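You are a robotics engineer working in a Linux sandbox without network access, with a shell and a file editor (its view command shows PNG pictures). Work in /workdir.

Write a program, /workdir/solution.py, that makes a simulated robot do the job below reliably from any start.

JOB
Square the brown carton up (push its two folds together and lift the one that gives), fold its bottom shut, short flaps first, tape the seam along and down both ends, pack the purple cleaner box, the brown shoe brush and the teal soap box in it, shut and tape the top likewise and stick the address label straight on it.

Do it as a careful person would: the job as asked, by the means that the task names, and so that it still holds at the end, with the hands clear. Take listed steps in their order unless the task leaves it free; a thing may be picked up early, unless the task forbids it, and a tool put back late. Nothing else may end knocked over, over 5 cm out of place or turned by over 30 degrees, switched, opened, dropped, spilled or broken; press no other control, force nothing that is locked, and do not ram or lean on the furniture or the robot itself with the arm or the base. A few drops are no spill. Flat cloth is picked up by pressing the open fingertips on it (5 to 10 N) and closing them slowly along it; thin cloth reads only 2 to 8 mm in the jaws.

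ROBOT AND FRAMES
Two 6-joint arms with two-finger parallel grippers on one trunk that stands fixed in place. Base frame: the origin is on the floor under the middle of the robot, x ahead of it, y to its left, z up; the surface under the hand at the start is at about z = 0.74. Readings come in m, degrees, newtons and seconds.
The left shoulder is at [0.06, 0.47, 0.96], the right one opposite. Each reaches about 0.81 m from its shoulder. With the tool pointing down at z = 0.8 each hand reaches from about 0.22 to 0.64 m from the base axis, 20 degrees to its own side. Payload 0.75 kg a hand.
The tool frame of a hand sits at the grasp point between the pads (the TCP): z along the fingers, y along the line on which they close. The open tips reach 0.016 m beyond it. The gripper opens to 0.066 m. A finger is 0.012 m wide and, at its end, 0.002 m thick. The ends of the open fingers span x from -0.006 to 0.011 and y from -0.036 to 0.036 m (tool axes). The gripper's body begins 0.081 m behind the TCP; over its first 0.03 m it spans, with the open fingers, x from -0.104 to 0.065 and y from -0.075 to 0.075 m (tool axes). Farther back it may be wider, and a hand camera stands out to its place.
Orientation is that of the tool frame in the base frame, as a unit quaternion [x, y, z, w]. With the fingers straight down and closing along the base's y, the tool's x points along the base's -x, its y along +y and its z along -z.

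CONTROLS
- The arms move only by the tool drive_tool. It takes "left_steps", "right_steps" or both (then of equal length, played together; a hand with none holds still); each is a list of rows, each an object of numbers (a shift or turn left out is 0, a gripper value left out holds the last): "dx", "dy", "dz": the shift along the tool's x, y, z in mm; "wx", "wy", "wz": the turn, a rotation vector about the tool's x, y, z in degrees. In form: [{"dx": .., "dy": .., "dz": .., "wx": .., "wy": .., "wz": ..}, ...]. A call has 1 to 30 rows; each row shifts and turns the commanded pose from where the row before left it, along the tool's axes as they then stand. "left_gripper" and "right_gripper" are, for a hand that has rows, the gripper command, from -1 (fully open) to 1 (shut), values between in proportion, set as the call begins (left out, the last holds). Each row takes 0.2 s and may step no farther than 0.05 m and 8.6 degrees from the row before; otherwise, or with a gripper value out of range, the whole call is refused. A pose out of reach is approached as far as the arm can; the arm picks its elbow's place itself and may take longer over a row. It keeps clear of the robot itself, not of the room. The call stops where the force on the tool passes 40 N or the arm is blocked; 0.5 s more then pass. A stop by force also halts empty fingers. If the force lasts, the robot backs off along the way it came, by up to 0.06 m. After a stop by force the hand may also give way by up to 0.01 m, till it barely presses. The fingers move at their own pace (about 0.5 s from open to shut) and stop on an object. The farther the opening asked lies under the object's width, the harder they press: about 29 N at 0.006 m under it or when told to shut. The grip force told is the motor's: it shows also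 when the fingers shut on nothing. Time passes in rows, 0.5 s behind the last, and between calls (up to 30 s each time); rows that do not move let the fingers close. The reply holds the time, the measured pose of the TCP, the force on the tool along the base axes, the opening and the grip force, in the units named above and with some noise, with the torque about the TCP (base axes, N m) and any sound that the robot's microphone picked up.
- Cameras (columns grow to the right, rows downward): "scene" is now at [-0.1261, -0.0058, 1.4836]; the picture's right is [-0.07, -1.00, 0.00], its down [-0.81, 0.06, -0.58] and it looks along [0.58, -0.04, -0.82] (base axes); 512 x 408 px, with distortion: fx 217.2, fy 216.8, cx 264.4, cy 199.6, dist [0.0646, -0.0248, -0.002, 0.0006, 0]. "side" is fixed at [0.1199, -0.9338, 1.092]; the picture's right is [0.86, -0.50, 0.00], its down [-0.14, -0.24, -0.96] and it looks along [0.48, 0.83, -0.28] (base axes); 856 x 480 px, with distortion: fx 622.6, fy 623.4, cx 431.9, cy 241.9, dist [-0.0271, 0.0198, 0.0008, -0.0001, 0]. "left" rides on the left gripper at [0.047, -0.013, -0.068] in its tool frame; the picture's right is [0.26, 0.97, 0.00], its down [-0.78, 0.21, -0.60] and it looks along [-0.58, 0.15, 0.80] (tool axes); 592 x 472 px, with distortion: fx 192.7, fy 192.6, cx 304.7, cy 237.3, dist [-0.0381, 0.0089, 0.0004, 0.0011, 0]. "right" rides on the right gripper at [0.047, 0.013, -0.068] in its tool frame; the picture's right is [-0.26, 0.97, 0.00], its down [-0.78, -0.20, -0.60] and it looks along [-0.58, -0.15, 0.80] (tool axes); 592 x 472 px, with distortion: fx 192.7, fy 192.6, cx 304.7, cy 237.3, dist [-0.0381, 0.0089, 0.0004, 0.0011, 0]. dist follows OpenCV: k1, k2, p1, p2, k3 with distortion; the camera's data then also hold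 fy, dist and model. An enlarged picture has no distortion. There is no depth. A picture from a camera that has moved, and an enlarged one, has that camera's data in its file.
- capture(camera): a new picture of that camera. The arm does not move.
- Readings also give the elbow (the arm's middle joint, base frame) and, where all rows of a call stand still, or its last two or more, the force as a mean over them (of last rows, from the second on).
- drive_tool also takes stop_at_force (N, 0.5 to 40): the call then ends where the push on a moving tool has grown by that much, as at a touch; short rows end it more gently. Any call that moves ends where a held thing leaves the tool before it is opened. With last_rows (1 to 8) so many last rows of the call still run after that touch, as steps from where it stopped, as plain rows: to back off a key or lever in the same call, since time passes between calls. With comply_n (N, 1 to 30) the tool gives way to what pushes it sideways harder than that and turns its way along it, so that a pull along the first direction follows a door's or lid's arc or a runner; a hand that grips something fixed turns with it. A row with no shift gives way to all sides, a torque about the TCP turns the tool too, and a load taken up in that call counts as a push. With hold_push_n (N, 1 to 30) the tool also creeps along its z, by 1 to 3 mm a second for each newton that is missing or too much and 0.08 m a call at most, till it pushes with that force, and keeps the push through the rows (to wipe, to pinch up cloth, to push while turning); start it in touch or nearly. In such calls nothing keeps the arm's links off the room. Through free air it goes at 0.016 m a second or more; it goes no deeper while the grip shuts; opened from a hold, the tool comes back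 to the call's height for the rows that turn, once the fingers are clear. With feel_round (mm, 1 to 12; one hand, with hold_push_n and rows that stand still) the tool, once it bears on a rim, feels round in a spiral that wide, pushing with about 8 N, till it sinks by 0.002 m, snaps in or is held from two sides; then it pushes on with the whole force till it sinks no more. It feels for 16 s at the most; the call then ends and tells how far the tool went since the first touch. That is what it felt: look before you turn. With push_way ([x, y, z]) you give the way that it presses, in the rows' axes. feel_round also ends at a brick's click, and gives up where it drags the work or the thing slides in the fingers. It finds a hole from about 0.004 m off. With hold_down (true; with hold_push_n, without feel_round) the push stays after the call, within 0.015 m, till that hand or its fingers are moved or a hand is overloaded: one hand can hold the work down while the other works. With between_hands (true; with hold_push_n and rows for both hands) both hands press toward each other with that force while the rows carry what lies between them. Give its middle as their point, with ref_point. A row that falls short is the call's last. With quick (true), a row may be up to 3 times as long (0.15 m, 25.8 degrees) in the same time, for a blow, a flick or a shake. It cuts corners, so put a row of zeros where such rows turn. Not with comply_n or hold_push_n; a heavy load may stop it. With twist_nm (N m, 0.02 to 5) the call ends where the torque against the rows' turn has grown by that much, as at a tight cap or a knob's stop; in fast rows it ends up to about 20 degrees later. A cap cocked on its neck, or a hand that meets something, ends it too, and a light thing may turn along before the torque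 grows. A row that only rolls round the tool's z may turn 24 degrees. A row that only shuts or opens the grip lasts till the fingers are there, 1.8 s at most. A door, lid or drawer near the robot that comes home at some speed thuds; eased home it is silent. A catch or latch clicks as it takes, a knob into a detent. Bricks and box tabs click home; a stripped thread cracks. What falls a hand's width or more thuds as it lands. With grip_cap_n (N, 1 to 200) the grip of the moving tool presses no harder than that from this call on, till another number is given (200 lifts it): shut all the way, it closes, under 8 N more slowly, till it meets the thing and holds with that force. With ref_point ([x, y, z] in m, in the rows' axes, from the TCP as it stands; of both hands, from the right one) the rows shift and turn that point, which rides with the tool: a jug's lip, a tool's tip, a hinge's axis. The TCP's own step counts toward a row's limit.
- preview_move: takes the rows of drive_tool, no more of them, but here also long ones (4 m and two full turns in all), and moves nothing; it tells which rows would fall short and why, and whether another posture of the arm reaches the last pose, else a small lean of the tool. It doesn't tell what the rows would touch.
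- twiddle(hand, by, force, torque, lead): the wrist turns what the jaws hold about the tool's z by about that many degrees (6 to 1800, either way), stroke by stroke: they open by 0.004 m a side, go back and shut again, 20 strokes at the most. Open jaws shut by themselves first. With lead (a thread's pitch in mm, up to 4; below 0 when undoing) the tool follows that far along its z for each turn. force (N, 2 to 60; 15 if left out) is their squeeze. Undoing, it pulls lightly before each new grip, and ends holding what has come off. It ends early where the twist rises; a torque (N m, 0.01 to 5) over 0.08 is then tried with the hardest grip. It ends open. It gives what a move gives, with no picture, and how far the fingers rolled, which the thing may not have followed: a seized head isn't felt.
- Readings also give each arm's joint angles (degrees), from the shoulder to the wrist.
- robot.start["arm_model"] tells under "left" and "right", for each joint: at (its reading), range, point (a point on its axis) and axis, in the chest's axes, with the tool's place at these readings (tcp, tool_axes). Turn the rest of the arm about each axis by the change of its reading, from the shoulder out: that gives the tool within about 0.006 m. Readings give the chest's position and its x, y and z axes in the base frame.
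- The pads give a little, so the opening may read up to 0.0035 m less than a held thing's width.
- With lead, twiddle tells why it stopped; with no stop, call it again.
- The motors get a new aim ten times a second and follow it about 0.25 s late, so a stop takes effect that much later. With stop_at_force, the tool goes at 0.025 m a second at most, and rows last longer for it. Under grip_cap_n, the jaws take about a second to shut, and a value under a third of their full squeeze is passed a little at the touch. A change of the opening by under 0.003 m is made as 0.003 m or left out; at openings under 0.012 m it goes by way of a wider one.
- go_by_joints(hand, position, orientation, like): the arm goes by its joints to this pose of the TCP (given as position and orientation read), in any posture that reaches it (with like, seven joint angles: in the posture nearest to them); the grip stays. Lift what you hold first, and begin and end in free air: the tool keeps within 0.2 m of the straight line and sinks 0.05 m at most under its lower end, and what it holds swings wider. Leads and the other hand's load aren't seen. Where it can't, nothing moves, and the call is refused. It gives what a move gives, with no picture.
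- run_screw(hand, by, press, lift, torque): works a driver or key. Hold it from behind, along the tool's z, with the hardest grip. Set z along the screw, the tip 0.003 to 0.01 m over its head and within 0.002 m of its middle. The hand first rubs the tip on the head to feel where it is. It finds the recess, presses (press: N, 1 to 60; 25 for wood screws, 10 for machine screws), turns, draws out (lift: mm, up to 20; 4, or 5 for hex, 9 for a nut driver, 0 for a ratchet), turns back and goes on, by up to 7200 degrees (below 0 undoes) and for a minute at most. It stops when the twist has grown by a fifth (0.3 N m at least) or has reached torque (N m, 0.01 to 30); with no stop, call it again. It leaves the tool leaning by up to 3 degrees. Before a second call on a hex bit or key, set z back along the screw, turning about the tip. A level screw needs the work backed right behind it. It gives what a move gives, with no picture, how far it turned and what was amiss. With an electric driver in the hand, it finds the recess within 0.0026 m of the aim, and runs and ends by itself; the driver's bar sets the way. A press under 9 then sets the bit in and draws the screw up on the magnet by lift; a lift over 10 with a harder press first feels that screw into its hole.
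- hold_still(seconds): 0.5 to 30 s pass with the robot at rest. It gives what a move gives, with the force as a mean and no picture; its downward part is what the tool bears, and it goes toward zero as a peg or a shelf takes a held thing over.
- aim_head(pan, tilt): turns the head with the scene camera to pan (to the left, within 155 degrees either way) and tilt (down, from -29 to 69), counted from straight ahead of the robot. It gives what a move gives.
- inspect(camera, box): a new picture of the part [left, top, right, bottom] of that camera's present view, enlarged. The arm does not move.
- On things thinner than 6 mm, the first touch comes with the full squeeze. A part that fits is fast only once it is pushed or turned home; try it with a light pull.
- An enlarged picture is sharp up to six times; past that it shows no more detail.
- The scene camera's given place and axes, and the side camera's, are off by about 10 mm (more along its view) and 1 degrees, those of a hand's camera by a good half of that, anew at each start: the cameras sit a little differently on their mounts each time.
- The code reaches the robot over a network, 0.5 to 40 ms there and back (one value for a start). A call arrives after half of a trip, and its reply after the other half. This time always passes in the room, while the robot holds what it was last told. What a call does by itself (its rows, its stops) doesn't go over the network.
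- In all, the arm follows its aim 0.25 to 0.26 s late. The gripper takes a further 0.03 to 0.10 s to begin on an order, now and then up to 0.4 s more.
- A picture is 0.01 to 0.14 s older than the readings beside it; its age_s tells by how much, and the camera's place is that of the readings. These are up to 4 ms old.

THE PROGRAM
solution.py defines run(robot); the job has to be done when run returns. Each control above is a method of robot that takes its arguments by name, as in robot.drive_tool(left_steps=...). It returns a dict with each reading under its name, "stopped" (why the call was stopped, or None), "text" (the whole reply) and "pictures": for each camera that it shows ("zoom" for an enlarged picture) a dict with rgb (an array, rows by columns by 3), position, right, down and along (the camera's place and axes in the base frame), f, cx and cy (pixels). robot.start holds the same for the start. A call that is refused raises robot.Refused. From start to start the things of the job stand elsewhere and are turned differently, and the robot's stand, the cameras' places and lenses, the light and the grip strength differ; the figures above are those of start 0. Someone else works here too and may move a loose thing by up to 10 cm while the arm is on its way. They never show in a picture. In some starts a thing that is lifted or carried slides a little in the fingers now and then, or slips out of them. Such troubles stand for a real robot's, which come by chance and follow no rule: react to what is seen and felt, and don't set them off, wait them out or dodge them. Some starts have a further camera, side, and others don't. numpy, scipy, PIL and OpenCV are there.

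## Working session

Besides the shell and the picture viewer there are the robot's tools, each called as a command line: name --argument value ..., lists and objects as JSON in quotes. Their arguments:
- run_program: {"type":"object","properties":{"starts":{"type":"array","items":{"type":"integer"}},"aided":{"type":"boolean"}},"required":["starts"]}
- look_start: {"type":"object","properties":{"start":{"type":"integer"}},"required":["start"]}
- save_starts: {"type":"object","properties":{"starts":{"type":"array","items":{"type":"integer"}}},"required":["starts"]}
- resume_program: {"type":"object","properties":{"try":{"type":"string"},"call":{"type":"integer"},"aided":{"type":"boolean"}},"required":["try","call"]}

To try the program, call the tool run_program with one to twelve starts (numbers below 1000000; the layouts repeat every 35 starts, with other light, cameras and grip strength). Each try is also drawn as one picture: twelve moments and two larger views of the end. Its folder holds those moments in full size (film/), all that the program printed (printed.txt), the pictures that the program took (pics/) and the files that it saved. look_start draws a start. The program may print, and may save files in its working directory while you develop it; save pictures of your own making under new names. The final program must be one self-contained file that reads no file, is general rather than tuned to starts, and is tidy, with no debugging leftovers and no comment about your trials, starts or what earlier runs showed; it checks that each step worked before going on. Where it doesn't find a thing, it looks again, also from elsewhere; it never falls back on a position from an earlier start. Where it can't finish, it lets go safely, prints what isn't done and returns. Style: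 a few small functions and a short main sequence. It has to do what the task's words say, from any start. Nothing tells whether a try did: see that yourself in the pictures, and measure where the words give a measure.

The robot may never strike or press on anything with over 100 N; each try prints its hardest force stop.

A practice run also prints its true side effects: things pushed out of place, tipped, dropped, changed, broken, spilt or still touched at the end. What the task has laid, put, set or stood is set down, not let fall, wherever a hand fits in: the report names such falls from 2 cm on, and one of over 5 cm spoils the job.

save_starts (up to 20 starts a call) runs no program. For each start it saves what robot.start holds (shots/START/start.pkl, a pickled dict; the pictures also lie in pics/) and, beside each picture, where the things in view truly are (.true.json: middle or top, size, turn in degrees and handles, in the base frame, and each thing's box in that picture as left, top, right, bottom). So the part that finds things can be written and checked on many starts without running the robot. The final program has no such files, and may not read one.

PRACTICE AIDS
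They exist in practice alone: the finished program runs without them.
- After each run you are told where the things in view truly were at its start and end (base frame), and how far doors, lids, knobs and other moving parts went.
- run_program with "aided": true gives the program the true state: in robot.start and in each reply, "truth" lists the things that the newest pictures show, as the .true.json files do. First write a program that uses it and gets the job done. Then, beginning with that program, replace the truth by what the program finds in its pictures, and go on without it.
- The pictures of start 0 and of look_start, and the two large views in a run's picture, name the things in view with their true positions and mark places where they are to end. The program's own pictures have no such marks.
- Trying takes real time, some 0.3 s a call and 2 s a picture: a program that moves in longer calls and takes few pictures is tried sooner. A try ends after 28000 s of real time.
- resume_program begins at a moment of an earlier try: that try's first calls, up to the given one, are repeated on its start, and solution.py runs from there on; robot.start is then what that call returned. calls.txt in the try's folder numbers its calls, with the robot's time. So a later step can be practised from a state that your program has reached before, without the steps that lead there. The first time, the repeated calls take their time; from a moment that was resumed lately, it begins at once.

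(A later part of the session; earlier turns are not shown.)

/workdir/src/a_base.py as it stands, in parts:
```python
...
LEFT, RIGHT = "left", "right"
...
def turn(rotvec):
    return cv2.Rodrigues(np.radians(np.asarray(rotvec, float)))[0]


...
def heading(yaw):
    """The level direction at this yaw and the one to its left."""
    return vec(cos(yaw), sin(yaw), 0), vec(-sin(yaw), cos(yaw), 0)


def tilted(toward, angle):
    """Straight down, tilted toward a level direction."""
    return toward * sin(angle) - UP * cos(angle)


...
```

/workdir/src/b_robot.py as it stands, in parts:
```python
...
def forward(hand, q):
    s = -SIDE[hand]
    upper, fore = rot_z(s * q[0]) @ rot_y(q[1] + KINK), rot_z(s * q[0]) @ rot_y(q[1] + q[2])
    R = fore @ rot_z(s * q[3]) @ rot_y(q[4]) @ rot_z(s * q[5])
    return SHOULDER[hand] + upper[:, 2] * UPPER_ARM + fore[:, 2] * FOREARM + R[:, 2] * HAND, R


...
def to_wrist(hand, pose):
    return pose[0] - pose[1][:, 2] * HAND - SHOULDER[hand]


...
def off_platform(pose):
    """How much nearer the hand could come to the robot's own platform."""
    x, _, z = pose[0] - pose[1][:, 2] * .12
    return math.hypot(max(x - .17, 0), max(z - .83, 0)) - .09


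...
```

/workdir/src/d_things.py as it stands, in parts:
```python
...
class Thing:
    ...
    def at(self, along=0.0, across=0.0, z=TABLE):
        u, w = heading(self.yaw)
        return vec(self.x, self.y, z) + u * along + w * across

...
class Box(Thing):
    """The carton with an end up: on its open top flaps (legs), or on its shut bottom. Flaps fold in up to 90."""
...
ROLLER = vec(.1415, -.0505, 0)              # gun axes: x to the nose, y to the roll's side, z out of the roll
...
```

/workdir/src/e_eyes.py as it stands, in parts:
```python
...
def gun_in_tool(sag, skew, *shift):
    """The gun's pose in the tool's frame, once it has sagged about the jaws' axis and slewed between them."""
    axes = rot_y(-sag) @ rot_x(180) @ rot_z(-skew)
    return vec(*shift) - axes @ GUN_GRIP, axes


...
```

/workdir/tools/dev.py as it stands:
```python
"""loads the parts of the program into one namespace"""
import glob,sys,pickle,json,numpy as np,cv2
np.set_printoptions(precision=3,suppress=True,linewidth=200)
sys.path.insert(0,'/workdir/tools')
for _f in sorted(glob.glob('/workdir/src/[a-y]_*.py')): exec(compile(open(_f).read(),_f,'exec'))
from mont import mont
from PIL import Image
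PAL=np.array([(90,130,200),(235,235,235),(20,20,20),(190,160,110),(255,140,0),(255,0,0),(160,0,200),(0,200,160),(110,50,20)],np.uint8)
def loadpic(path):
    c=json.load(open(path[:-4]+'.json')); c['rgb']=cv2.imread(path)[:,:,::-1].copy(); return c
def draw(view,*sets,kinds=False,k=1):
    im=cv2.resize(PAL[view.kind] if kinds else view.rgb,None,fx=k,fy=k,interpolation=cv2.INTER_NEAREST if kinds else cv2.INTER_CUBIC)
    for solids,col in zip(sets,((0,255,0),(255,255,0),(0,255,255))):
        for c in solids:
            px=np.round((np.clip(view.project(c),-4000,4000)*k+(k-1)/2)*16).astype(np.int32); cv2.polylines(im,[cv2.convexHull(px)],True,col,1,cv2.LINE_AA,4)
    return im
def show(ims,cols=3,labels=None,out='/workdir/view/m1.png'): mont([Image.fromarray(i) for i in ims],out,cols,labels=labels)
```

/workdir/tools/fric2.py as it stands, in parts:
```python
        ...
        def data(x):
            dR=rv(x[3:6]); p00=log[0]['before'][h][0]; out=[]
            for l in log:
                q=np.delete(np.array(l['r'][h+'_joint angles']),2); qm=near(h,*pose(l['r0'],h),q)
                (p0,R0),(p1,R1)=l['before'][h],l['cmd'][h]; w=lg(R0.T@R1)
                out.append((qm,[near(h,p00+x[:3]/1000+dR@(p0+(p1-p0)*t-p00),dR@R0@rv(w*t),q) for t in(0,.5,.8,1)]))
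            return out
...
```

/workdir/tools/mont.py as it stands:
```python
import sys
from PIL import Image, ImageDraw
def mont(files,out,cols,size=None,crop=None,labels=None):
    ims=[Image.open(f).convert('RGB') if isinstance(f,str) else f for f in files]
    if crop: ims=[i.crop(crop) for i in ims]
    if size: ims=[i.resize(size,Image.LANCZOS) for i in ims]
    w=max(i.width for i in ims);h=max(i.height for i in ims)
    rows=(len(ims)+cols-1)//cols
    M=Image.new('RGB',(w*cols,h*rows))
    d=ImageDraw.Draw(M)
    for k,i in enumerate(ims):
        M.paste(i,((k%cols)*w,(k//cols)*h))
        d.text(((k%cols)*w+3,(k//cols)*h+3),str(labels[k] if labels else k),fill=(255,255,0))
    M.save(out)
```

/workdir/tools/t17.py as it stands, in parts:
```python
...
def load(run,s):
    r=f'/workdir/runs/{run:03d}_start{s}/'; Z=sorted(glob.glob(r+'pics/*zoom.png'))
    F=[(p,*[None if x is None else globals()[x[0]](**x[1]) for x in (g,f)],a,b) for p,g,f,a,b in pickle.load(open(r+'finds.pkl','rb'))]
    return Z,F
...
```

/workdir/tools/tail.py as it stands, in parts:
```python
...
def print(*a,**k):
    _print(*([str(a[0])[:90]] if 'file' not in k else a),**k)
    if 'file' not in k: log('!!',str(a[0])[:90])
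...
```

```bash
cd /workdir/tools; cat lg.sh; sed -n '/^== 6/,$p' ../runs/093_start31/log.txt | grep -v "^ *[0-9]* *[0-9.]* roll:\|line pic" | sed -E 's/ +/ /g; s/\[ /[/g; s/uz.*th[0-9]+//' | cut -c1-170 | head -120
```

```text
#!/bin/bash
# lg.sh RUN START from-step [to-step] : log without pic lines unless P=1
f=/workdir/runs/$(printf %03d $1)_start$2/log.txt
awk -v a="$3" -v b="${4:-99}" '/^== /{s=$2} /^END/{print; exit} (s>=a && s<=b){print}' $f | { [ -z "$P" ] && grep -v '^        pic' || cat; } | sed -E 's/ +/ /g; s/\[ /[/g' | cut -c1-${W:-190}
== 6 seal_bottom after call 182 t=256.4 real 536
 183 257.7 shut_long_flaps:3 d3 L[5 -1 5] w66 F20 R[3 1 1] w66 F19 
 184 263.3 shut_long_flaps:4 d25 L[1 2 -2] w66 F21 R[3 0 2] w66 F13 
 find pic48 shut_long_flaps:4 carton (0.391 -0.087 -19) left2 right-2 err[-5 1 0] | c[0.396 -0.088 0.861] yaw-19.4  lb96 rb96 0.2s
 186 264.8 shut_long_flaps:5 d4 L[4 3 -1] w66 F8 R[2 0 1] w66 F6 
 187 265.5 shut_long_flaps:5 d1 L[0 -1 0] w66 F6 
 188 266.4 shut_long_flaps:5 d1 R[-1 2 -2] w66 F11 
 189 268.7 shut_long_flaps:6 d9 L[6 2 8] w66 F20 R[1 1 6] w66 F15 
 190 270.7 hold_shut:3 d7 L[2 -5 19] w66 F17 R[2 4 12] w66 F15 
 191 276.2 hold_shut:6 h0 
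 192 278.3 hold_shut:7 d8 L[-1 -19 35] w66 F36 
 193 280.0 hold_shut:8 d6 R[-1 1 0] w66 F13 
 find pic49 hold_shut:9 carton (0.397 -0.074 -19) right61 err[-5 -3 0] | c[0.403 -0.071 0.861] yaw-18.8  bb91 bt10 fb53 ft-5 lb96 rb98 0.2s
 195 285.3 take_gun:2 d23 R[-3 3 -1] w55 F15 
 find pic50 take_gun:2 tape gun (0.487 -0.577 5) err[-14 10] -1 z0.769 tilt0 0.1s
 197 286.3 take_gun:3 d2 R[-1 0 3] w55 F7 
 198 287.4 take_gun:4 d3 R[-2 -1 1] w55 F7 
 199 288.4 take_gun:4 d1 R[-3 0 -3] w55 F8 
 200 289.1 take_gun:4 d1 R[-1 1 -1] w55 F7 
 201 290.4 take_gun:5 d4 R[1 -1 0] w55 F7 
 202 291.7 take_gun:6 d3 R[1 -1 -1] w23 F10 
 203 294.4 take_gun:8 d11 R[0 0 -7] w22 F12 
 find pic51 seal:6 carton (0.397 -0.072 -18) right59 err[-6 -3 0] | c[0.403 -0.07 0.861] yaw-18.8  bb91 bt11 fb53 lb96 rb98 0.1s
 gun cap4 sag10 skew-1 roller[0.188 0.029 0.029] [-12 1 -1]
 bare pic52 tack .............
 207 301.5 tack:2 d30 R[183 -295 -193] w22 F11 
 208 304.6 tack:2 d13 R[6 4 -12] w22 F21 
 gun cap5 sag10 skew-1 roller[0.189 0.028 0.03 ] [-2 3 0]
 211 305.9 tack:2 d2 R[3 3 -12] w22 F21 
 212 306.6 tack:2 d1 R[2 3 -7] w22 F12 
 213 307.4 tack:2 d1 R[3 1 -3] w22 F16 
 214 308.5 tack:3 d3 R[1 0 1] w22 F3 
 gun cap6 sag10 skew-1 roller[0.189 0.028 0.03 ] [-3 3 1]
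 217 309.8 tack:3 d2 R[-2 2 1] w22 F12 
 218 310.5 tack:3 d1 R[1 -1 1] w22 F9 
 219 316.2 tack:4 d26 R[3 -3 21] w22 F14 heard: rip, rip 
 gun cap7 sag9 skew-0 roller[0.188 0.029 0.026] [-3 3 1]
 221 318.6 tack:7 d8 R[2 -1 -4] w22 F20 heard: rip, snap 
 bare pic55 tack ....#########
 find pic56 tack_down:3 carton (0.398 -0.072 -18) err[-4 -3 0] | c[0.403 -0.069 0.861] yaw-18.7  bb91 bt11 fb91 lb97 rb100 0.1s
 224 320.7 far_end:1 d7 R[-1 -2 -8] w22 F22 
 gun cap8 sag9 skew-0 roller[0.189 0.029 0.026] [-3 3 0]
 227 322.1 far_end:1 d2 R[1 -1 -2] w22 F21 
 228 322.8 far_end:1 d1 R[1 -2 1] w22 F10 
 229 324.3 far_end:2 d5 R[1 1 -2] w22 F4 
 230 325.0 far_end:2 d1 R[-1 0 -4] w22 F21 
 231 325.7 far_end:2 d1 R[1 -1 -4] w22 F9 
 232 326.8 far_end:3 d2 R[3 0 -4] w22 F24 
 233 328.1 far_end:3 d4 R[3 -1 -4] w22 F24 
 234 329.4 far_end:3 d4 R[10 -8 -3] w22 F26 
 235 330.4 far_end:3 d2 R[9 -8 -1] w23 F25 
 236 331.3 far_end:3 d2 R[9 -9 -1] w23 F26 
 237 332.2 far_end:3 d2 R[10 -10 -1] w24 F26 
 238 333.1 far_end:3 d2 R[11 -11 0] w24 F26 
 240 334.9 far_end:3 d6 R[2 -3 -2] w22 F20 
D far h-50 sag9 d62 TRUE[125 4 -48] y1 l1 tw4.8 w24.2 
 241 336.0 far_end:3 d3 R[3 -2 -4] w22 F13 
 242 337.3 far_end:3 d4 R[2 1 -3] w22 F23 
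 243 338.6 far_end:3 d4 R[10 -7 -3] w22 F26 
 244 339.6 far_end:3 d2 R[8 -8 -1] w23 F26 
 245 340.5 far_end:3 d2 R[8 -9 0] w23 F26 
 246 341.4 far_end:3 d2 R[10 -10 -1] w24 F25 
 247 342.3 far_end:3 d2 R[11 -10 -1] w24 F25 
 249 344.1 far_end:3 d6 R[1 -1 0] w22 F21 
D far h-32 sag9 d62 TRUE[125 16 -35] y5 l0 tw4.6 w23.8 
 250 345.2 far_end:3 d3 R[3 -1 -5] w22 F14 
 251 346.5 far_end:3 d4 R[2 0 -3] w22 F24 
 252 347.8 far_end:3 d4 R[7 -8 -3] w22 F26 
 253 348.7 far_end:3 d2 R[8 -8 -3] w22 F22 
 254 349.6 far_end:3 d2 R[9 -9 -1] w23 F27 
 255 350.6 far_end:3 d2 R[12 -10 -1] w23 F27 
 256 351.5 far_end:3 d2 R[12 -11 -1] w23 F28 
 258 353.2 far_end:3 d6 R[0 -1 0] w22 F20 
D far h-16 sag9 d62 TRUE[125 26 -22] y8 l0 tw5.7 w23.3 
 259 354.2 far_end:3 d2 R[1 -2 -2] w22 F12 
 260 355.5 far_end:3 d4 R[3 1 -5] w22 F25 
 261 356.8 far_end:3 d4 R[8 -6 -4] w22 F26 
 262 357.7 far_end:3 d2 R[8 -7 -3] w22 F26 
 263 358.6 far_end:3 d2 R[9 -9 -2] w23 F24 
 264 359.5 far_end:3 d2 R[12 -10 -2] w23 F28 
 265 360.4 far_end:3 d2 R[13 -11 -1] w23 F28 
 267 362.2 far_end:3 d6 R[1 -1 -4] w22 F20 
D far h-9 sag9 d62 TRUE[127 29 -18] y9 l1 tw5.8 w23.3 
 268 363.3 far_end:3 d3 R[1 -1 1] w22 F2 
 269 364.6 far_end:3 d4 R[3 0 -4] w22 F24 
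 270 366.0 far_end:3 d4 R[6 -5 -3] w22 F25 
 271 366.9 far_end:3 d2 R[7 -7 -2] w22 F26 
 272 367.8 far_end:3 d2 R[9 -9 -2] w23 F27 
 273 368.7 far_end:3 d2 R[11 -10 -2] w23 F25 
 274 369.6 far_end:3 d2 R[12 -11 -2] w23 F27 
 276 371.4 far_end:3 d6 R[1 -3 -2] w22 F21 
D far h-23 sag9 d62 TRUE[127 31 -35] y9 l0 tw5.6 w23.3 
 277 372.7 far_end:3 d4 R[3 -2 1] w22 F4 
 278 374.1 far_end:3 d4 R[4 1 -5] w22 F24 
 279 375.4 far_end:3 d4 R[8 -6 -2] w22 F24 
 280 376.4 far_end:3 d2 R[7 -7 -1] w22 F26 
 281 377.3 far_end:3 d2 R[9 -9 -1] w22 F27 
 282 378.2 far_end:3 d2 R[11 -10 0] w23 F27 
 283 379.1 far_end:3 d2 R[11 -11 1] w23 F28 
 285 380.9 far_end:3 d6 R[2 -3 0] w22 F20 
D far h-57 sag9 d62 TRUE[126 30 -69] y9 l0 tw5.5 w23.4 
 286 382.6 far_end:3 d6 R[5 -3 -5] w22 F11 
 287 383.9 far_end:3 d4 R[2 1 -4] w22 F24 
 288 385.3 far_end:3 d4 R[7 -4 -2] w22 F26 
 289 386.2 far_end:3 d2 R[8 -7 -2] w22 F27 
 290 387.1 far_end:3 d2 R[9 -9 -1] w22 F27 
 291 388.0 far_end:3 d2 R[13 -10 -2] w23 F26 
 292 388.9 far_end:3 d2 R[12 -10 -1] w23 F27 
 294 390.7 far_end:3 d6 R[1 -1 -2] w22 F21 
D far h-2 sag9 d62 TRUE[126 33 -17] y10 l0 tw5.5 w23.4 
 295 392.0 far_end:4 d3 R[1 1 -4] w22 F11 
 find pic65 far_end:5 carton (0.395 -0.072 -18) err[-7 -2 0] | c[0.402 -0.07 0.861] yaw-18.8  bb91 bt11 fb90 lb97 rb100 0.1s
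 297 393.3 seam:3 d3 R[6 1 -2] w22 F20 
 gun cap9 sag20 skew-5 roller[0.204 0.013 0.065] [-2 5 1]
 300 394.8 seam:3 d3 R[0 3 -7] w22 F22 
 301 395.6 seam:3 d1 R[1 2 -8] w22 F22 
 302 396.3 seam:3 d1 R[0 0 -3] w22 F24 
 303 398.2 seam:5 d7 R[2 -3 14] w22 F15 heard: rip 
 305 400.3 seam:5 d7 R[0 -1 15] w22 F18 heard: rip 
 307 402.3 seam:5 d7 R[1 -3 15] w22 F16 heard: rip 
```

```bash
cd /workdir/tools
f() { sed -E 's/ +/ /g; s/\[ /[/g; s/uz.*th[0-9]+//' | cut -c1-150; }; echo 31; grep -A16 "^!! seal_bottom: no tape" ../runs/093_start31/log.txt | f; echo 32;  grep -B14 -A3 "^!! seal_top: stopped" ../runs/093_start32/log.txt | f; echo 6; grep -n "^D far" ../runs/093_start6/log.txt | sed -n '4,5p;8p' | cut -c1-60
```

```text
31
!! seal_bottom: no tape on the far end
 415 533.7 tried:3 d3 L[0 0 10] w66 F7 R[0 2 0] w66 F7 
 416 535.1 tried:3 d4 L[-1 -2 3] w66 F8 R[-1 1 -2] w66 F7 
 417 536.0 tried:3 d2 L[-1 -2 -1] w66 F7 R[0 2 -1] w66 F32 
 418 537.9 tried:3 g0 L[-156 228 -7] w66 F13 
 419 540.6 tried:3 g0 R[-257 -227 -31] w66 F13 
 420 541.7 shut_long_flaps:3 d3 L[-1 1 1] w66 F10 R[1 -2 -1] w66 F11 
 421 543.8 shut_long_flaps:4 d8 L[-4 1 -3] w66 F18 R[-1 1 -3] w66 F6 
 find pic89 shut_long_flaps:4 carton (0.394 -0.070 -18) err[-4 -1 0] | c[0.399 -0.069 0.861] yaw-19.0  bb91 fb90 lb98 rb100 0.1s
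 423 545.3 shut_long_flaps:5 d4 L[-1 -1 -1] w66 F7 R[-2 0 -2] w66 F11 
 424 546.2 shut_long_flaps:5 d1 R[1 2 -1] w66 F8 
 425 546.9 shut_long_flaps:5 d1 L[-2 0 -3] w66 F15 R[0 1 -1] w66 F9 
 426 549.2 shut_long_flaps:6 d9 L[1 1 -1] w66 F20 R[0 0 1] w66 F13 
 427 551.1 hold_shut:3 d7 L[2 -1 10] w66 F16 R[4 3 13] w66 F18 
 428 556.7 hold_shut:6 h0 
 429 558.6 hold_shut:7 d7 L[3 -18 33] w66 F34 
 430 560.3 hold_shut:8 d6 R[0 0 0] w66 F14 
32
 598 874.4 far_end:3 d2 R[0 1 -2] w20 F29 
 599 875.7 far_end:3 d4 R[3 -2 0] w20 F28 
 600 877.0 far_end:3 d4 R[9 -9 2] w21 F28 heard: rip, snap, rip 
 602 878.6 far_end:3 d5 R[-1 -1 0] w20 F24 
D far h-50 sag28 d28 TRUE[125 10 -46] y3 l-4 tw4.2 w21.4 RR
 603 879.7 far_end:3 d3 R[-1 0 -1] w20 F12 
 604 881.0 far_end:3 d4 R[1 0 0] w20 F27 
 605 882.4 far_end:3 d4 R[8 -8 1] w21 F29 heard: rip 
 607 883.9 far_end:3 d5 R[-1 -1 0] w20 F25 
D far h-32 sag28 d28 TRUE[126 12 -30] y3 l-3 tw4.5 w21.1 R
 608 885.4 far_end:4 d4 R[6 2 -72] w20 F6 stopped in row 4 (right hand): at 40 N
 609 886.9 far_end:4 d5 L[3 -14 32] w66 F27 
 find pic141 far_end:5 carton (0.402 -0.035 -14) err[3 5 0] | c[0.399 -0.04 0.787] yaw-16.1  bb90 bt90 ft90 lb90 lt90 rb90 rt90 0.1s
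 611 889.2 tear_off:2 d7 R[11 2 -73] w20 F6 stopped in row 7 (right hand): at 40 N
!! seal_top: stopped in row 7 (right hand): the force on the tool passed its limit at 40 N (t
 gun cap36 sag35 skew-5 roller[0.172 0.014 0.1 ] [6 9 4]
 613 890.8 lay_gun_down:5 d6 R[44 22 -119] w20 F24 stopped in row 4 (right hand): at 40 N
!! While letting go: stopped in row 4 (right hand): the force on the tool passed its limit at
6
251:D far h-9 sag43 d38 TRUE[125  -7 -19] y1 l16 tw1.8 w22.0
266:D far h-23 sag43 d62 TRUE[ 124  -23 -127] y-3 l6 tw0.1 w
388:D far h-50 sag43 d62 TRUE[ 126  -11 -133] y0 l9 tw0.1 w2
```

```bash
cd /workdir; cat src/j_fold.py
```

```text
# ------------------------------------------------------------------ folding, turning and opening the flaps

SHORT, LONG = {LEFT: "near", RIGHT: "far"}, {LEFT: "left", RIGHT: "right"}


def cradle(box, flap, angle, radius, off, tilt):
    """The upper of two open fingers on a flap; the lower one is outside the wall."""
    point, inward = box.on_flap(flap, angle, radius, off)
    x = np.cross(UP, inward)
    return by_tip(point - (inward * cos(tilt) + UP * sin(tilt)) * OPEN / 2, frame(tilted(inward, tilt), -x * np.sign(x[0])))


def outward(box, waypoint, by, flaps=LONG):
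    """A waypoint with each hand shifted away from its flap's side of the carton."""
    return {hand: shifted(pose, -box.on_flap(flaps[hand], 0, 0, 0)[1] * by) for hand, pose in waypoint.items()}


def creasing(box, angle):
    radius, off, tilt = (np.interp(angle, (0, 60, 90, 120, 152), values) for values in (
        (.052, .045, .042, .045, .054), (.005, .005, .001, -.003, -.014), (40, 37, 35, 31, 27)))
    return both(lambda hand: cradle(box, SHORT[hand], angle, radius, off, tilt))


def crease_bottom(job):
    """Folds both short flaps far into the carton at once, so that they stay shut and it does not tip."""
    rig = job.rig
    rig.move(outward(job.carton, rig.poses(), .05, SHORT), jaws=dict.fromkeys(SIDE, OPEN))
    box = job.approach(job.carton, lambda b: raised(outward(b, creasing(b, -15), .025, SHORT), .06))
    rig.move(creasing(box, -15), settle=True)
    rig.move(*(creasing(box, angle) for angle in np.linspace(0, 152, 9)), step=.015)
    jammed = max(map(rig.lag, SIDE)) > .03
    rig.wait(9)
    out = creasing(box, 90)
    rig.move(creasing(box, 130), creasing(box, 100), raised(out, .03), raised(outward(box, out, .04, SHORT), .14),
             step=.03)
    job.find_carton(replace(box, near=95, far=95))
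    if jammed:
        raise Failed("the short flaps did not fold in")


def on_long_flaps(box):
    """Both hands pinching the upright long flaps from above."""
    u = heading(box.yaw)[0]
    return {LEFT: by_tip(box.at(-.05, .077, box.middle + .096), frame(tilted(u, 32), -u)),
            RIGHT: by_tip(box.at(.05, -.077, box.middle + .096), frame(-UP, u))}


def turn_to_work(job):
    """Carries the carton to the work spot and turns its seam to where the gun can follow it."""
    rig, spot = job.rig, work_spot(job, legs=True)
    if job.find_carton().is_at(spot, .015, 7):
        return
    box = job.approach(job.carton, lambda b: raised(on_long_flaps(b), .06), jaws=dict.fromkeys(SIDE, .04), settle=True)
    rig.move(on_long_flaps(box), step=.02, settle=True)
    rig.take(SIDE, .001, .014)
    job.put_back = lambda: rig.move(raised(rig.poses(), -.015), step=.006)
    rig.move(*(raised(on_long_flaps(box.toward(spot, part)), .018) for part in np.linspace(0, 1, 8)), step=.025,
             settle=True)
    rig.move(raised(on_long_flaps(spot), .001), step=.006)
    job.put_back = None
    rig.grip(dict.fromkeys(SIDE, .04))
    rig.move(raised(on_long_flaps(spot), .06), step=.025)
    if not job.find_carton(box.toward(spot, 1)).is_at(spot, .025, 10):
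        raise Failed("the carton is not at the work spot")


def folding(box, angle, hands=SIDE, radius=None):
    """The hands on the long flaps; at 90 and beyond they hold them shut."""
    radius = radius or np.interp(angle, (20, 60, 90), (.058, .05, .044))
    off = np.interp(angle, (90, 100), (.005, -.012))
    return {hand: cradle(box, LONG[hand], min(angle, 90), radius, off, np.interp(angle, (0, 70), (45, 38)))
            for hand in hands}


def holding_down(box):
    """The left hand keeping its flap shut, and the carton from sliding."""
    return pushing(folding(box, 91, [LEFT], .034), -17 * UP)


def hold_shut(job, box):
    """Presses both long flaps shut; then the left hand makes room for the gun, and the right one leaves."""
    rig = job.rig
    rig.move(folding(box, 75), folding(box, 90), folding(box, 100), step=.01)
    if max(map(rig.lag, SIDE)) > .026:
        raise Failed("the long flaps do not shut")
    rig.wait(5)
    rig.move(holding_down(box), step=.006)
    rig.move(folding(box, 70, [RIGHT]), folding(box, 30, [RIGHT], .09), backed(folding(box, 30, [RIGHT], .09), .06))
    job.find_carton(replace(box, near=90, far=90, left=90, right=50))


def shut_long_flaps(job):
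    """Folds the long flaps over short ones that stay down by themselves."""
    rig = job.rig
    rig.move(outward(job.carton, rig.poses(), .05), jaws=dict.fromkeys(SIDE, OPEN))
    box = job.approach(job.carton, lambda b: folding(b, -30, radius=.15))
    rig.move(folding(box, -18), settle=True)
    rig.move(*(folding(box, angle) for angle in (5, 20, 40, 60)), step=.013)
    hold_shut(job, box)


def spit(box, height, angle, half):
    """Both open hands end-on against the long walls, with the carton turned over by this angle."""
    w = heading(box.yaw)[1]
    middle = box.at(z=TABLE + height) - turn(-w * angle) @ UP * .016

    def pose(hand):
        x = turn(-w * (angle + 15 * SIDE[hand])) @ UP
        lean = 11 * x[2]
        return by_tip(middle + SIDE[hand] * w * half, frame(-SIDE[hand] * w * cos(lean) - x * sin(lean), x))

    return both(pose)


def squeezing(box, height, angle):
    w, touching = heading(box.yaw)[1], spit(box, height, angle, .079)
    return both(lambda hand: pushing(touching, -SIDE[hand] * w * 15)[hand])


def turn_over(job):
    """Squeezes the carton between the hands and rolls it onto its taped bottom."""
    if not job.carton.legs:
        return
    rig, spot, height = job.rig, work_spot(job, legs=False), job.carton.middle - TABLE
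    box = job.approach(job.carton, lambda b: spit(b, height + .1, 0, .115), jaws=dict.fromkeys(SIDE, OPEN))
    rig.move(spit(box, height, 0, .1), settle=True)
    rig.move(squeezing(box, height, 0), step=.006)
    angles = np.linspace(0, 180, 13)
    heights = np.interp(angles, (0, 25, 110, 145, 180), (.145, .195, .195, .16, .09))
    rig.move(*(squeezing(box.toward(spot, min(1, angle / 70)), height, angle) for angle, height in zip(angles, heights)),
             step=.02)
    job.carton = spot
    with suppress(Stopped):
        rig.move(squeezing(spot, .072, 180), step=.015)
        rig.move(squeezing(spot, .056, 180), step=.004)
    rig.move(spit(spot, .056, 180, .092), spit(spot, .13, 180, .098), spit(spot, .2, 180, .12), step=.025)
    job.find_carton(spot)


def spreading(box, angle):
    def pose(hand):
        point, inward = box.on_flap(LONG[hand], angle, .05, np.interp(angle, (-50, 0), (-.006, -.036)))
        return by_tip(point - SIDE[hand] * heading(box.yaw)[0] * .02, frame(tilted(inward, 20), inward))

    return both(pose)


def open_top(job):
    """Bends both long top flaps outward, to let the hand in."""
    rig = job.rig
    box = job.approach(job.carton, lambda b: raised(spreading(b, 0), .07), jaws=dict.fromkeys(SIDE, 0))
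    rig.move(spreading(box, 0), settle=True)
    rig.move(*(spreading(box, angle) for angle in np.linspace(0, -95, 8)), step=.018)
    rig.wait(3)
    rig.move(spreading(box, -60), raised(spreading(box, -50), .12))
    rig.swing({RIGHT: (vec(.3, box.y - .3, 1.0), DOWN)})
    box = job.find_carton(replace(box, left=-45, right=-45))
    if max(box.left, box.right) > -25:
        raise Failed("the long flaps did not stay open")


def on_short_flaps(box, angle):
    """The shut fingers on the short top flaps, each hand leaning to its own side."""
    w, off = heading(box.yaw)[1], np.interp(angle, (60, 115), (.005, -.002))

    def pose(hand, tilt, off):
        point, inward = box.on_flap(SHORT[hand], angle, .052, off)
        x = SIDE[hand] * w
        return leaning(hand, by_tip(point, frame(tilted(inward, tilt) * cos(20) - x * sin(20), x)))

    return {LEFT: pose(LEFT, np.interp(angle, (0, 90), (35, 28)), off),
            RIGHT: pose(RIGHT, 0, off + np.interp(angle, (0, 60), (.008, 0)))}


def crease_top(job):
    rig = job.rig
    box = job.approach(job.carton, lambda b: raised(outward(b, on_short_flaps(b, -15), .02, SHORT), .06),
                       jaws=dict.fromkeys(SIDE, 0))
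    rig.move(on_short_flaps(box, -15), settle=True)
    rig.move(*(on_short_flaps(box, angle) for angle in np.linspace(0, 115, 7)), step=.015)
    rig.wait(6)
    rig.move(on_short_flaps(box, 90), raised(on_short_flaps(box, 80), .06), step=.03)
    box = job.find_carton(replace(box, near=68, far=68))
    if min(box.near, box.far) < 35:
        raise Failed("the short flaps did not fold in")


def wedge(box):
    """The open right hand holding both short top flaps down: one with its far tip, one with its near finger."""
    u, w = heading(box.yaw)
    R = turn(u * 8) @ frame(tilted(u, 28), w)
    pose = by_tip(box.at(.055, -.025, box.middle + .044) - R[:, 1] * np.sign(R[:, 1] @ u) * OPEN / 2, R)
    return {RIGHT: rolled_within(RIGHT, pose, -163, 0)}


def shut_top(job):
    """Folds the left long flap over the short ones while they are held down, then the right one."""
    rig, box = job.rig, job.find_carton()
    if box.left > 0:
        return shut_long_flaps(job)
    rig.move(outward(box, outward(box, raised(rig.poses(), .02), .04), .02, SHORT))
    rig.swing(folding(box, -55, [LEFT], .17), jaws={LEFT: OPEN})
    box = job.approach(box, lambda b: raised(wedge(b), .07), jaws={RIGHT: OPEN})
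    rig.move(folding(box, -72, [LEFT], .11) | raised(wedge(box), .04), settle=True)
    rig.move(raised(wedge(box), -.006), step=.008)
    rig.move(*(folding(box, angle, [LEFT]) for angle in (-60, -40, -20, 0, 20, 40, 55)), step=.016)
    rig.move(*(outward(box, backed(wedge(box), back), out) for back, out in ((.06, .01), (.13, .05))), step=.025)
    rig.swing(folding(box, -45, [RIGHT], .17))
    rig.move(folding(box, -72, [RIGHT], .11))
    rig.move(*(folding(box, angle, [RIGHT]) for angle in (-60, -40, -20, 0, 20, 40, 55)), step=.02)
    hold_shut(job, box)
```

```bash
cd /workdir/tools; f() { sed -E 's/ +/ /g; s/\[ /[/g; s/uz.*th[0-9]+//' | cut -c1-150; }; echo 31; grep -B12 -A4 "^!! seal_bottom: stopped" ../runs/093_start31/log.txt | f; echo 6; sed -n '245,268p' ../runs/093_start6/log.txt | f; echo 33; grep "gun cap\|GUN" ../runs/093_start33/log.txt | f | awk '{print $3,$4,$5,$6,$7}' | tr '\n' ';'; echo; grep -B6 "^!! seal_bottom: the tape gun has" ../runs/093_start33/log.txt | f;  echo 24; grep "gun cap\|GUN" ../runs/093_start24/log.txt | f | awk '{print $3,$4,$5,$6,$7}' | tr '\n' ';'; echo; grep -B8 "^!! seal_bottom: the tape gun has" ../runs/093_start24/log.txt | f; grep GUN ../runs/0{8,9}*/log.txt | f
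```

```text
31
 434 566.7 take_gun:2 d2 R[-2 -1 -1] w54 F15 
 find pic92 take_gun:2 tape gun (0.497 -0.562 4) err[-13 9] -0 z0.769 tilt0 0.1s
 436 567.7 take_gun:3 d2 R[1 0 1] w54 F6 
 437 568.9 take_gun:4 d3 R[-1 -1 1] w54 F6 
 438 570.2 take_gun:5 d4 R[-1 0 0] w54 F10 
 439 571.5 take_gun:6 d3 R[0 -1 0] w22 F12 
 440 574.2 take_gun:8 d11 R[-2 -1 -10] w22 F12 
 find pic93 seal:6 carton (0.399 -0.055 -18) err[-6 -3 1] | c[0.405 -0.052 0.86 ] yaw-18.9  bb91 bt14 fb90 lb98 rb100 0.1s
 gun cap19 sag7 skew-1 roller[0.19 0.026 0.021] [-11 3 -2]
 bare pic94 tack #############
 find pic95 tack_down:3 carton (0.399 -0.055 -18) err[-6 -3 1] | c[0.405 -0.052 0.86 ] yaw-18.9  bb91 bt14 fb90 lb98 rb100 0.1s
 445 582.0 far_end:1 d30 R[151 -303 -205] w22 F14 stopped in row 30 (right hand): at 40 N
!! seal_bottom: stopped in row 30 (right hand): the force on the tool passed its limit at 40 
 gun cap20 sag8 skew-1 roller[0.19 0.025 0.024] [-4 -1 -4]
 447 583.6 lay_gun_down:5 d6 R[33 -4 -128] w22 F26 stopped in row 4 (right hand): at 40 N
!! While letting go: stopped in row 4 (right hand): the force on the tool passed its limit at
 gun cap21 sag9 skew-1 roller[0.189 0.024 0.027] [-4 -1 -5]
6
D far h-16 sag43 d62 TRUE[128 -8 -17] y1 l19 tw3.6 w23.2 
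 262 381.9 far_end:3 d2 R[0 1 -13] w22 F28 
 263 383.1 far_end:3 d3 R[-1 2 -19] w22 F11 
 264 384.4 far_end:3 d4 R[9 -6 -14] w22 F16 
 265 385.5 far_end:3 d3 R[10 -7 -14] w22 F16 heard: rip 
 267 387.1 far_end:3 d5 R[3 -1 -13] w22 F25 heard: snap 
D far h-9 sag43 d38 TRUE[125 -7 -19] y1 l16 tw1.8 w22.0 R
 268 388.4 far_end:3 d4 R[2 0 -13] w22 F29 
 269 389.6 far_end:3 d4 R[13 -1 -31] w22 F29 stopped in row 4 (right hand): at 40 N
 270 391.1 far_end:3 d5 L[0 -11 35] w66 F28 
 271 392.4 far_end:3 d10 R[40 -10 -67] w22 F26 stopped in row 4 (right hand): at 40 N
 272 393.9 far_end:3 d5 L[-1 -11 35] w66 F24 
 273 395.3 far_end:3 d14 R[43 -13 -87] w22 F27 stopped in row 5 (right hand): at 40 N
 274 396.8 far_end:3 d5 L[0 -12 35] w66 F29 
 275 398.3 far_end:3 d16 R[46 -17 -101] w22 F24 stopped in row 5 (right hand): at 40 N
 276 399.8 far_end:3 d5 L[0 -12 35] w66 F30 
 277 401.4 far_end:3 d18 R[49 -20 -106] w22 F9 stopped in row 6 (right hand): at 40 N
 278 402.9 far_end:3 d5 L[0 -10 35] w66 F26 
 279 404.5 far_end:3 d19 R[52 -25 -115] w22 F16 stopped in row 6 (right hand): at 40 N
 280 406.1 far_end:3 d5 L[0 -11 35] w66 F32 
 282 409.1 far_end:3 d12 R[3 -1 -15] w22 F31 
D far h-23 sag43 d62 TRUE[124 -23 -127] y-3 l6 tw0.1 w21.6 
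 283 410.3 far_end:3 d4 R[4 0 -6] w22 F28 stopped in row 4 (right hand): at 40 N
 284 411.8 far_end:3 d5 L[1 -12 35] w66 F26 
33
sag47 skew-0 roller[0.139 0.03 0.135];sag48 skew-0 roller[0.138 0.03 0.135];sag47 skew-1 roller[0.14 0.029 0.135];sag34 skew2 roller[0.163 0.036 0.118];sag44 skew1 roller[0.143 0.034 0.127];sag38 skew-4 roller[0.168 0.007 0.139];sag49 skew3 roller[0.145 0.041 0.135];sag12 skew6 roller[0.204 0.055 0.021];sag15 skew7 roller[0.2 0.06 0.032];sag15 skew7 roller[0.202 0.06 0.027];sag15 skew5 roller[0.206 0.049 0.028];sag8 skew2 roller[0.211 0.043 0.;sag13 skew7 roller[0.205 0.059 0.018];sag13 skew6 roller[0.206 0.056 0.017];sag10 skew4 roller[0.213 0.046 0.008];{'centre': [0.211, -0.003, 0.899], 'size':;
 497 622.6 near_end:3 d4 R[-7 0 2] w16 F19 
 498 624.0 near_end:3 d3 R[-10 0 1] w16 F19 heard: rip 
 500 625.6 near_end:3 d5 R[-1 -1 -1] w16 F12 
D near h-23 sag25 d15 TRUE[-127 -14 -7] y-3 l71 tw1.9 w16.0 R
 501 626.7 near_end:4 d3 R[-4 0 0] w16 F16 
 502 628.6 tear_off:2 d7 R[-3 -1 2] w16 F12 heard: snap 
!! seal_bottom: the tape gun has slipped out
24
sag50 skew-0 roller[0.132 0.032 0.143];sag51 skew0 roller[0.129 0.037 0.138];sag51 skew-0 roller[0.131 0.031 0.143];sag48 skew0 roller[0.138 0.035 0.134];sag48 skew0 roller[0.137 0.035 0.136];sag39 skew5 roller[0.152 0.048 0.12;sag39 skew6 roller[0.169 0.052 0.113];sag22 skew18 roller[0.181 0.099 0.055];sag36 skew7 roller[0.175 0.058 0.102];sag37 skew6 roller[0.172 0.056 0.106];sag40 skew5 roller[0.183 0.051 0.123];sag34 skew6 roller[0.19 0.058 0.095];sag38 skew4 roller[0.177 0.053 0.103];sag37 skew4 roller[0.182 0.052 0.101];sag22 skew2 roller[0.199 0.045 0.047];sag29 skew3 roller[0.2 0.048 0.076];sag21 skew7 roller[0.198 0.06 0.048];{'centre': [0.414, -0.381, 0.769], 'size':;
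 422 528.7 seam:5 d8 R[11 -9 4] w25 F27 
 line pic104 [35 -1 -9] -0 > [35 -2 -9] 2 TRUE[129 -5 -14] -2 lean27
 424 530.9 seam:5 d8 R[2 -7 27] w27 F17 
 line pic105 [-24 6 12] 2 > [-23 2 12] 8 TRUE[76 -9 10] -4 lean28
 426 533.2 seam:5 d8 R[1 -2 0] w16 F21 heard: snap 
 line pic106 [-94 3 -11] -0 > [-94 -3 -11] -0 TRUE[-56 -87 7] -32 lean7
 428 534.9 seam:9 d5 R[-1 -1 1] w16 F23 
 429 536.8 tear_off:2 d7 R[-2 -4 -1] w16 F28 
!! seal_bottom: the tape gun has slipped out
../runs/085_start17/log.txt: GUN pic35 {'centre': [0.487, -0.433, 0.769], 'size': [0.307, 0.125, 0.058], 'yaw': 13.0, 'tilt': 0, 'handles': [[0.399, -
../runs/085_start4/log.txt: GUN pic35 {'centre': [0.529, -0.526, 0.769], 'size': [0.307, 0.125, 0.058], 'yaw': 2.0, 'tilt': 0, 'handles': [[0.436, -0.
../runs/086_start20/log.txt: GUN pic145 None c[0.351 -0.065 0.861] yaw-19.8  bb91 fb90 lb98 rb101
../runs/086_start23/log.txt: GUN pic31 {'centre': [0.481, -0.517, 0.769], 'size': [0.307, 0.125, 0.058], 'yaw': 18.0, 'tilt': 0, 'handles': [[0.397, -
../runs/086_start29/log.txt: GUN pic127 {'centre': [0.476, -0.497, 0.769], 'size': [0.307, 0.125, 0.058], 'yaw': 16.0, 'tilt': 0, 'handles': [[0.391, 
../runs/093_start20/log.txt: GUN pic108 {'centre': [0.468, -0.543, 0.769], 'size': [0.307, 0.125, 0.058], 'yaw': 12.0, 'tilt': 0, 'handles': [[0.38, -
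../runs/093_start24/log.txt: GUN pic107 {'centre': [0.414, -0.381, 0.769], 'size': [0.307, 0.125, 0.058], 'yaw': -59.0, 'tilt': 0, 'handles': [[0.351,
../runs/093_start33/log.txt: GUN pic110 {'centre': [0.211, -0.003, 0.899], 'size': [0.307, 0.125, 0.058], 'yaw': 176.0, 'tilt': 90, 'handles': [[0.302
```

```bash
cd /workdir/tools; cat > jd.py <<'F'
import sys,pickle,numpy as np
from dev import *
f=open(f'/workdir/runs/{int(sys.argv[1]):03d}_start{sys.argv[2]}/data.pkl','rb'); a,b=int(sys.argv[3]),int(sys.argv[4])
while True:
    try: n,who,h,name,rows,goal,way,bias,cmd,q,F,T,st=pickle.load(f)
    except EOFError: break
    if a<=n<=b and h==RIGHT:
        pose=forward(h,q); print(n,who,rows,np.round(q).astype(int),'span %.3f'%np.linalg.norm(to_wrist(h,pose)),np.round(pose[0],3),'F',np.round(F).astype(int),'STOP' if st else '')
F
python jd.py 93 31 440 450; echo; python jd.py 93 32 603 614; echo; python jd.py 93 6 262 275;  python jd.py 93 31 203 209
```

```text
440 take_gun:8 11 [-12  20  80  -5  79 164] span 0.501 [ 0.505 -0.581  0.971] F [  1   0 -12] 
445 far_end:1 30 [-5 51 46 48 59  3] span 0.578 [ 0.724 -0.4    0.942] F [-13   0  -5] STOP
447 lay_gun_down:5 6 [-5 51 48 47 61  4] span 0.575 [ 0.714 -0.4    0.926] F [-26   3  -5] STOP
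449 lay_gun_down:5 7 [-5 51 49 46 62  4] span 0.573 [ 0.707 -0.402  0.914] F [-25   2  -5] STOP

603 far_end:3 3 [ 26  45  54  59  57 -75] span 0.563 [ 0.578 -0.063  0.982] F [  0   1 -12] 
604 far_end:3 4 [ 27  41  60  60  55 -78] span 0.552 [ 0.564 -0.059  0.983] F [25 10 -5] 
605 far_end:3 4 [ 27  40  62  61  55 -78] span 0.548 [ 0.557 -0.061  0.989] F [27  8 -7] 
607 far_end:3 5 [ 26  44  55  59  57 -75] span 0.562 [ 0.577 -0.064  0.982] F [-23  -9  -5] 
608 far_end:4 4 [ 27  44  54  54  58 -70] span 0.565 [ 0.57  -0.058  0.981] F [6 2 0] STOP
611 tear_off:2 7 [ 27  43  44  48  60 -55] span 0.581 [ 0.582 -0.056  1.047] F [6 2 2] STOP
613 lay_gun_down:5 6 [ 27  42  48  47  61 -53] span 0.576 [ 0.572 -0.062  1.025] F [-20 -10  -8] STOP

262 far_end:3 2 [ 31  33  50  24  55 -54] span 0.571 [ 0.574 -0.078  1.083] F [-21 -13 -13] 
263 far_end:3 3 [ 32  32  51  25  56 -52] span 0.570 [ 0.563 -0.075  1.078] F [  3   2 -10] 
264 far_end:3 4 [ 32  32  50  25  58 -52] span 0.571 [ 0.557 -0.074  1.091] F [12  4 -8] 
265 far_end:3 3 [ 32  31  50  24  59 -50] span 0.572 [ 0.552 -0.072  1.095] F [13  4 -8] 
267 far_end:3 5 [ 31  33  50  24  56 -54] span 0.572 [ 0.576 -0.08   1.083] F [-20 -12 -10] 
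268 far_end:3 4 [ 27  46  28  29  70 -49] span 0.599 [ 0.603 -0.089  1.071] F [-23 -12 -13] 
269 far_end:3 4 [ 28  46  32  29  68 -50] span 0.596 [ 0.6   -0.085  1.052] F [-24 -12 -11] STOP
271 far_end:3 10 [ 28  45  36  29  66 -50] span 0.592 [ 0.595 -0.081  1.025] F [-21 -10 -12] STOP
273 far_end:3 14 [ 29  45  39  28  65 -51] span 0.588 [ 0.592 -0.08   1.008] F [-21 -12 -11] STOP
275 far_end:3 16 [ 29  45  42  28  64 -51] span 0.584 [ 0.59  -0.082  0.997] F [-20 -10 -10] STOP
203 take_gun:8 11 [-14  20  80  -5  79 160] span 0.500 [ 0.499 -0.596  0.974] F [  0   1 -12] 
207 tack:2 30 [-4 31 64 43 58  5] span 0.543 [ 0.667 -0.4    1.025] F [  2   0 -11] 
208 tack:2 13 [ 27   9  79  68  46 -74] span 0.503 [ 0.484 -0.099  1.205] F [19  9  2] 
```

```bash
cd /workdir/tools; cat > t40.py <<'F'
from dev import *
def rolling2(box, held, along, height, lean, across=0.0, tilt=0):
    u, w = heading(box.yaw); nose = tilted(u, lean)
    R = turn(u*tilt) @ np.column_stack([nose, np.cross(-w, nose), -w]) @ held[1].T
    return box.at(along, across, box.top + height) - R @ held[0], R
for name,b in (('.23B',Box(.348,-.08,-19,legs=True)),('.23T',Box(.345,-.06,-17,legs=False)),('.28B',Box(.40,-.07,-19,legs=True)),('.28T',Box(.40,-.04,-16,legs=False)),('.28B24',Box(.40,-.10,-14,legs=True)),('.33B',Box(.45,-.02,-27,legs=True)),('.33T',Box(.445,0,-27,legs=False))):
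  for sag in (5,25,47):
    g,ax=gun_in_tool(sag,0,0,0,.006); held=(g+ax@ROLLER,ax); sp=lambda *a,**k:np.linalg.norm(to_wrist(RIGHT,rolling2(b,held,*a,**k)))
    first=lambda f,r:next((x for x in r if f(x)<.562),99)
    print(name,sag,'lean for tack/hover/seam/farhover',[first(lambda l:sp(a,h,l),range(0,60)) for a,h in((.06,.13),(.06,.075),(.093,.035),(.093,-.011),(.145,.035))],'tilt',[first(lambda t:sp(a,h,l,0,t),range(0,50)) for a,h,l in((.142,-.01,-4),(.142,-.01,2),(.142,-.044,2),(.142,.03,12))],'near %.3f'%sp(-.142,.02,68),'keep %.3f'%off_platform(rolling2(b,held,-.106,-.028,70)))
F
python t40.py
```

```text
.23B 5 lean for tack/hover/seam/farhover [0, 0, 0, 0, 0] tilt [0, 0, 0, 0] near 0.323 keep 0.059
.23B 25 lean for tack/hover/seam/farhover [0, 0, 0, 0, 0] tilt [0, 0, 0, 0] near 0.381 keep 0.074
.23B 47 lean for tack/hover/seam/farhover [9, 0, 0, 0, 0] tilt [0, 0, 0, 0] near 0.459 keep 0.087
.23T 5 lean for tack/hover/seam/farhover [0, 0, 0, 0, 0] tilt [0, 0, 0, 0] near 0.321 keep -0.015
.23T 25 lean for tack/hover/seam/farhover [0, 0, 0, 0, 0] tilt [0, 0, 0, 0] near 0.374 keep -0.000
.23T 47 lean for tack/hover/seam/farhover [0, 0, 0, 0, 0] tilt [0, 0, 0, 0] near 0.449 keep 0.013
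.28B 5 lean for tack/hover/seam/farhover [0, 0, 0, 0, 0] tilt [0, 0, 0, 0] near 0.324 keep 0.059
.28B 25 lean for tack/hover/seam/farhover [0, 0, 0, 0, 0] tilt [0, 0, 0, 0] near 0.376 keep 0.074
.28B 47 lean for tack/hover/seam/farhover [21, 7, 4, 0, 13] tilt [7, 3, 0, 0] near 0.451 keep 0.087
.28T 5 lean for tack/hover/seam/farhover [0, 0, 0, 0, 0] tilt [0, 0, 0, 0] near 0.326 keep -0.015
.28T 25 lean for tack/hover/seam/farhover [0, 0, 0, 0, 0] tilt [0, 0, 0, 0] near 0.370 keep -0.000
.28T 47 lean for tack/hover/seam/farhover [10, 0, 0, 0, 8] tilt [6, 1, 0, 0] near 0.442 keep 0.013
.28B24 5 lean for tack/hover/seam/farhover [0, 0, 0, 0, 0] tilt [0, 0, 0, 0] near 0.264 keep 0.059
.28B24 25 lean for tack/hover/seam/farhover [0, 0, 0, 0, 0] tilt [0, 0, 0, 0] near 0.313 keep 0.074
.28B24 47 lean for tack/hover/seam/farhover [18, 6, 4, 0, 13] tilt [10, 4, 0, 0] near 0.387 keep 0.087
.33B 5 lean for tack/hover/seam/farhover [0, 0, 0, 0, 0] tilt [0, 0, 0, 0] near 0.423 keep 0.059
.33B 25 lean for tack/hover/seam/farhover [11, 0, 0, 0, 4] tilt [0, 0, 0, 0] near 0.474 keep 0.074
.33B 47 lean for tack/hover/seam/farhover [44, 28, 20, 10, 26] tilt [12, 9, 6, 7] near 0.548 keep 0.087
.33T 5 lean for tack/hover/seam/farhover [0, 0, 0, 0, 0] tilt [0, 0, 0, 0] near 0.436 keep -0.015
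.33T 25 lean for tack/hover/seam/farhover [0, 0, 0, 0, 0] tilt [0, 0, 0, 0] near 0.484 keep -0.000
.33T 47 lean for tack/hover/seam/farhover [28, 12, 8, 0, 16] tilt [7, 4, 2, 2] near 0.556 keep 0.013
```

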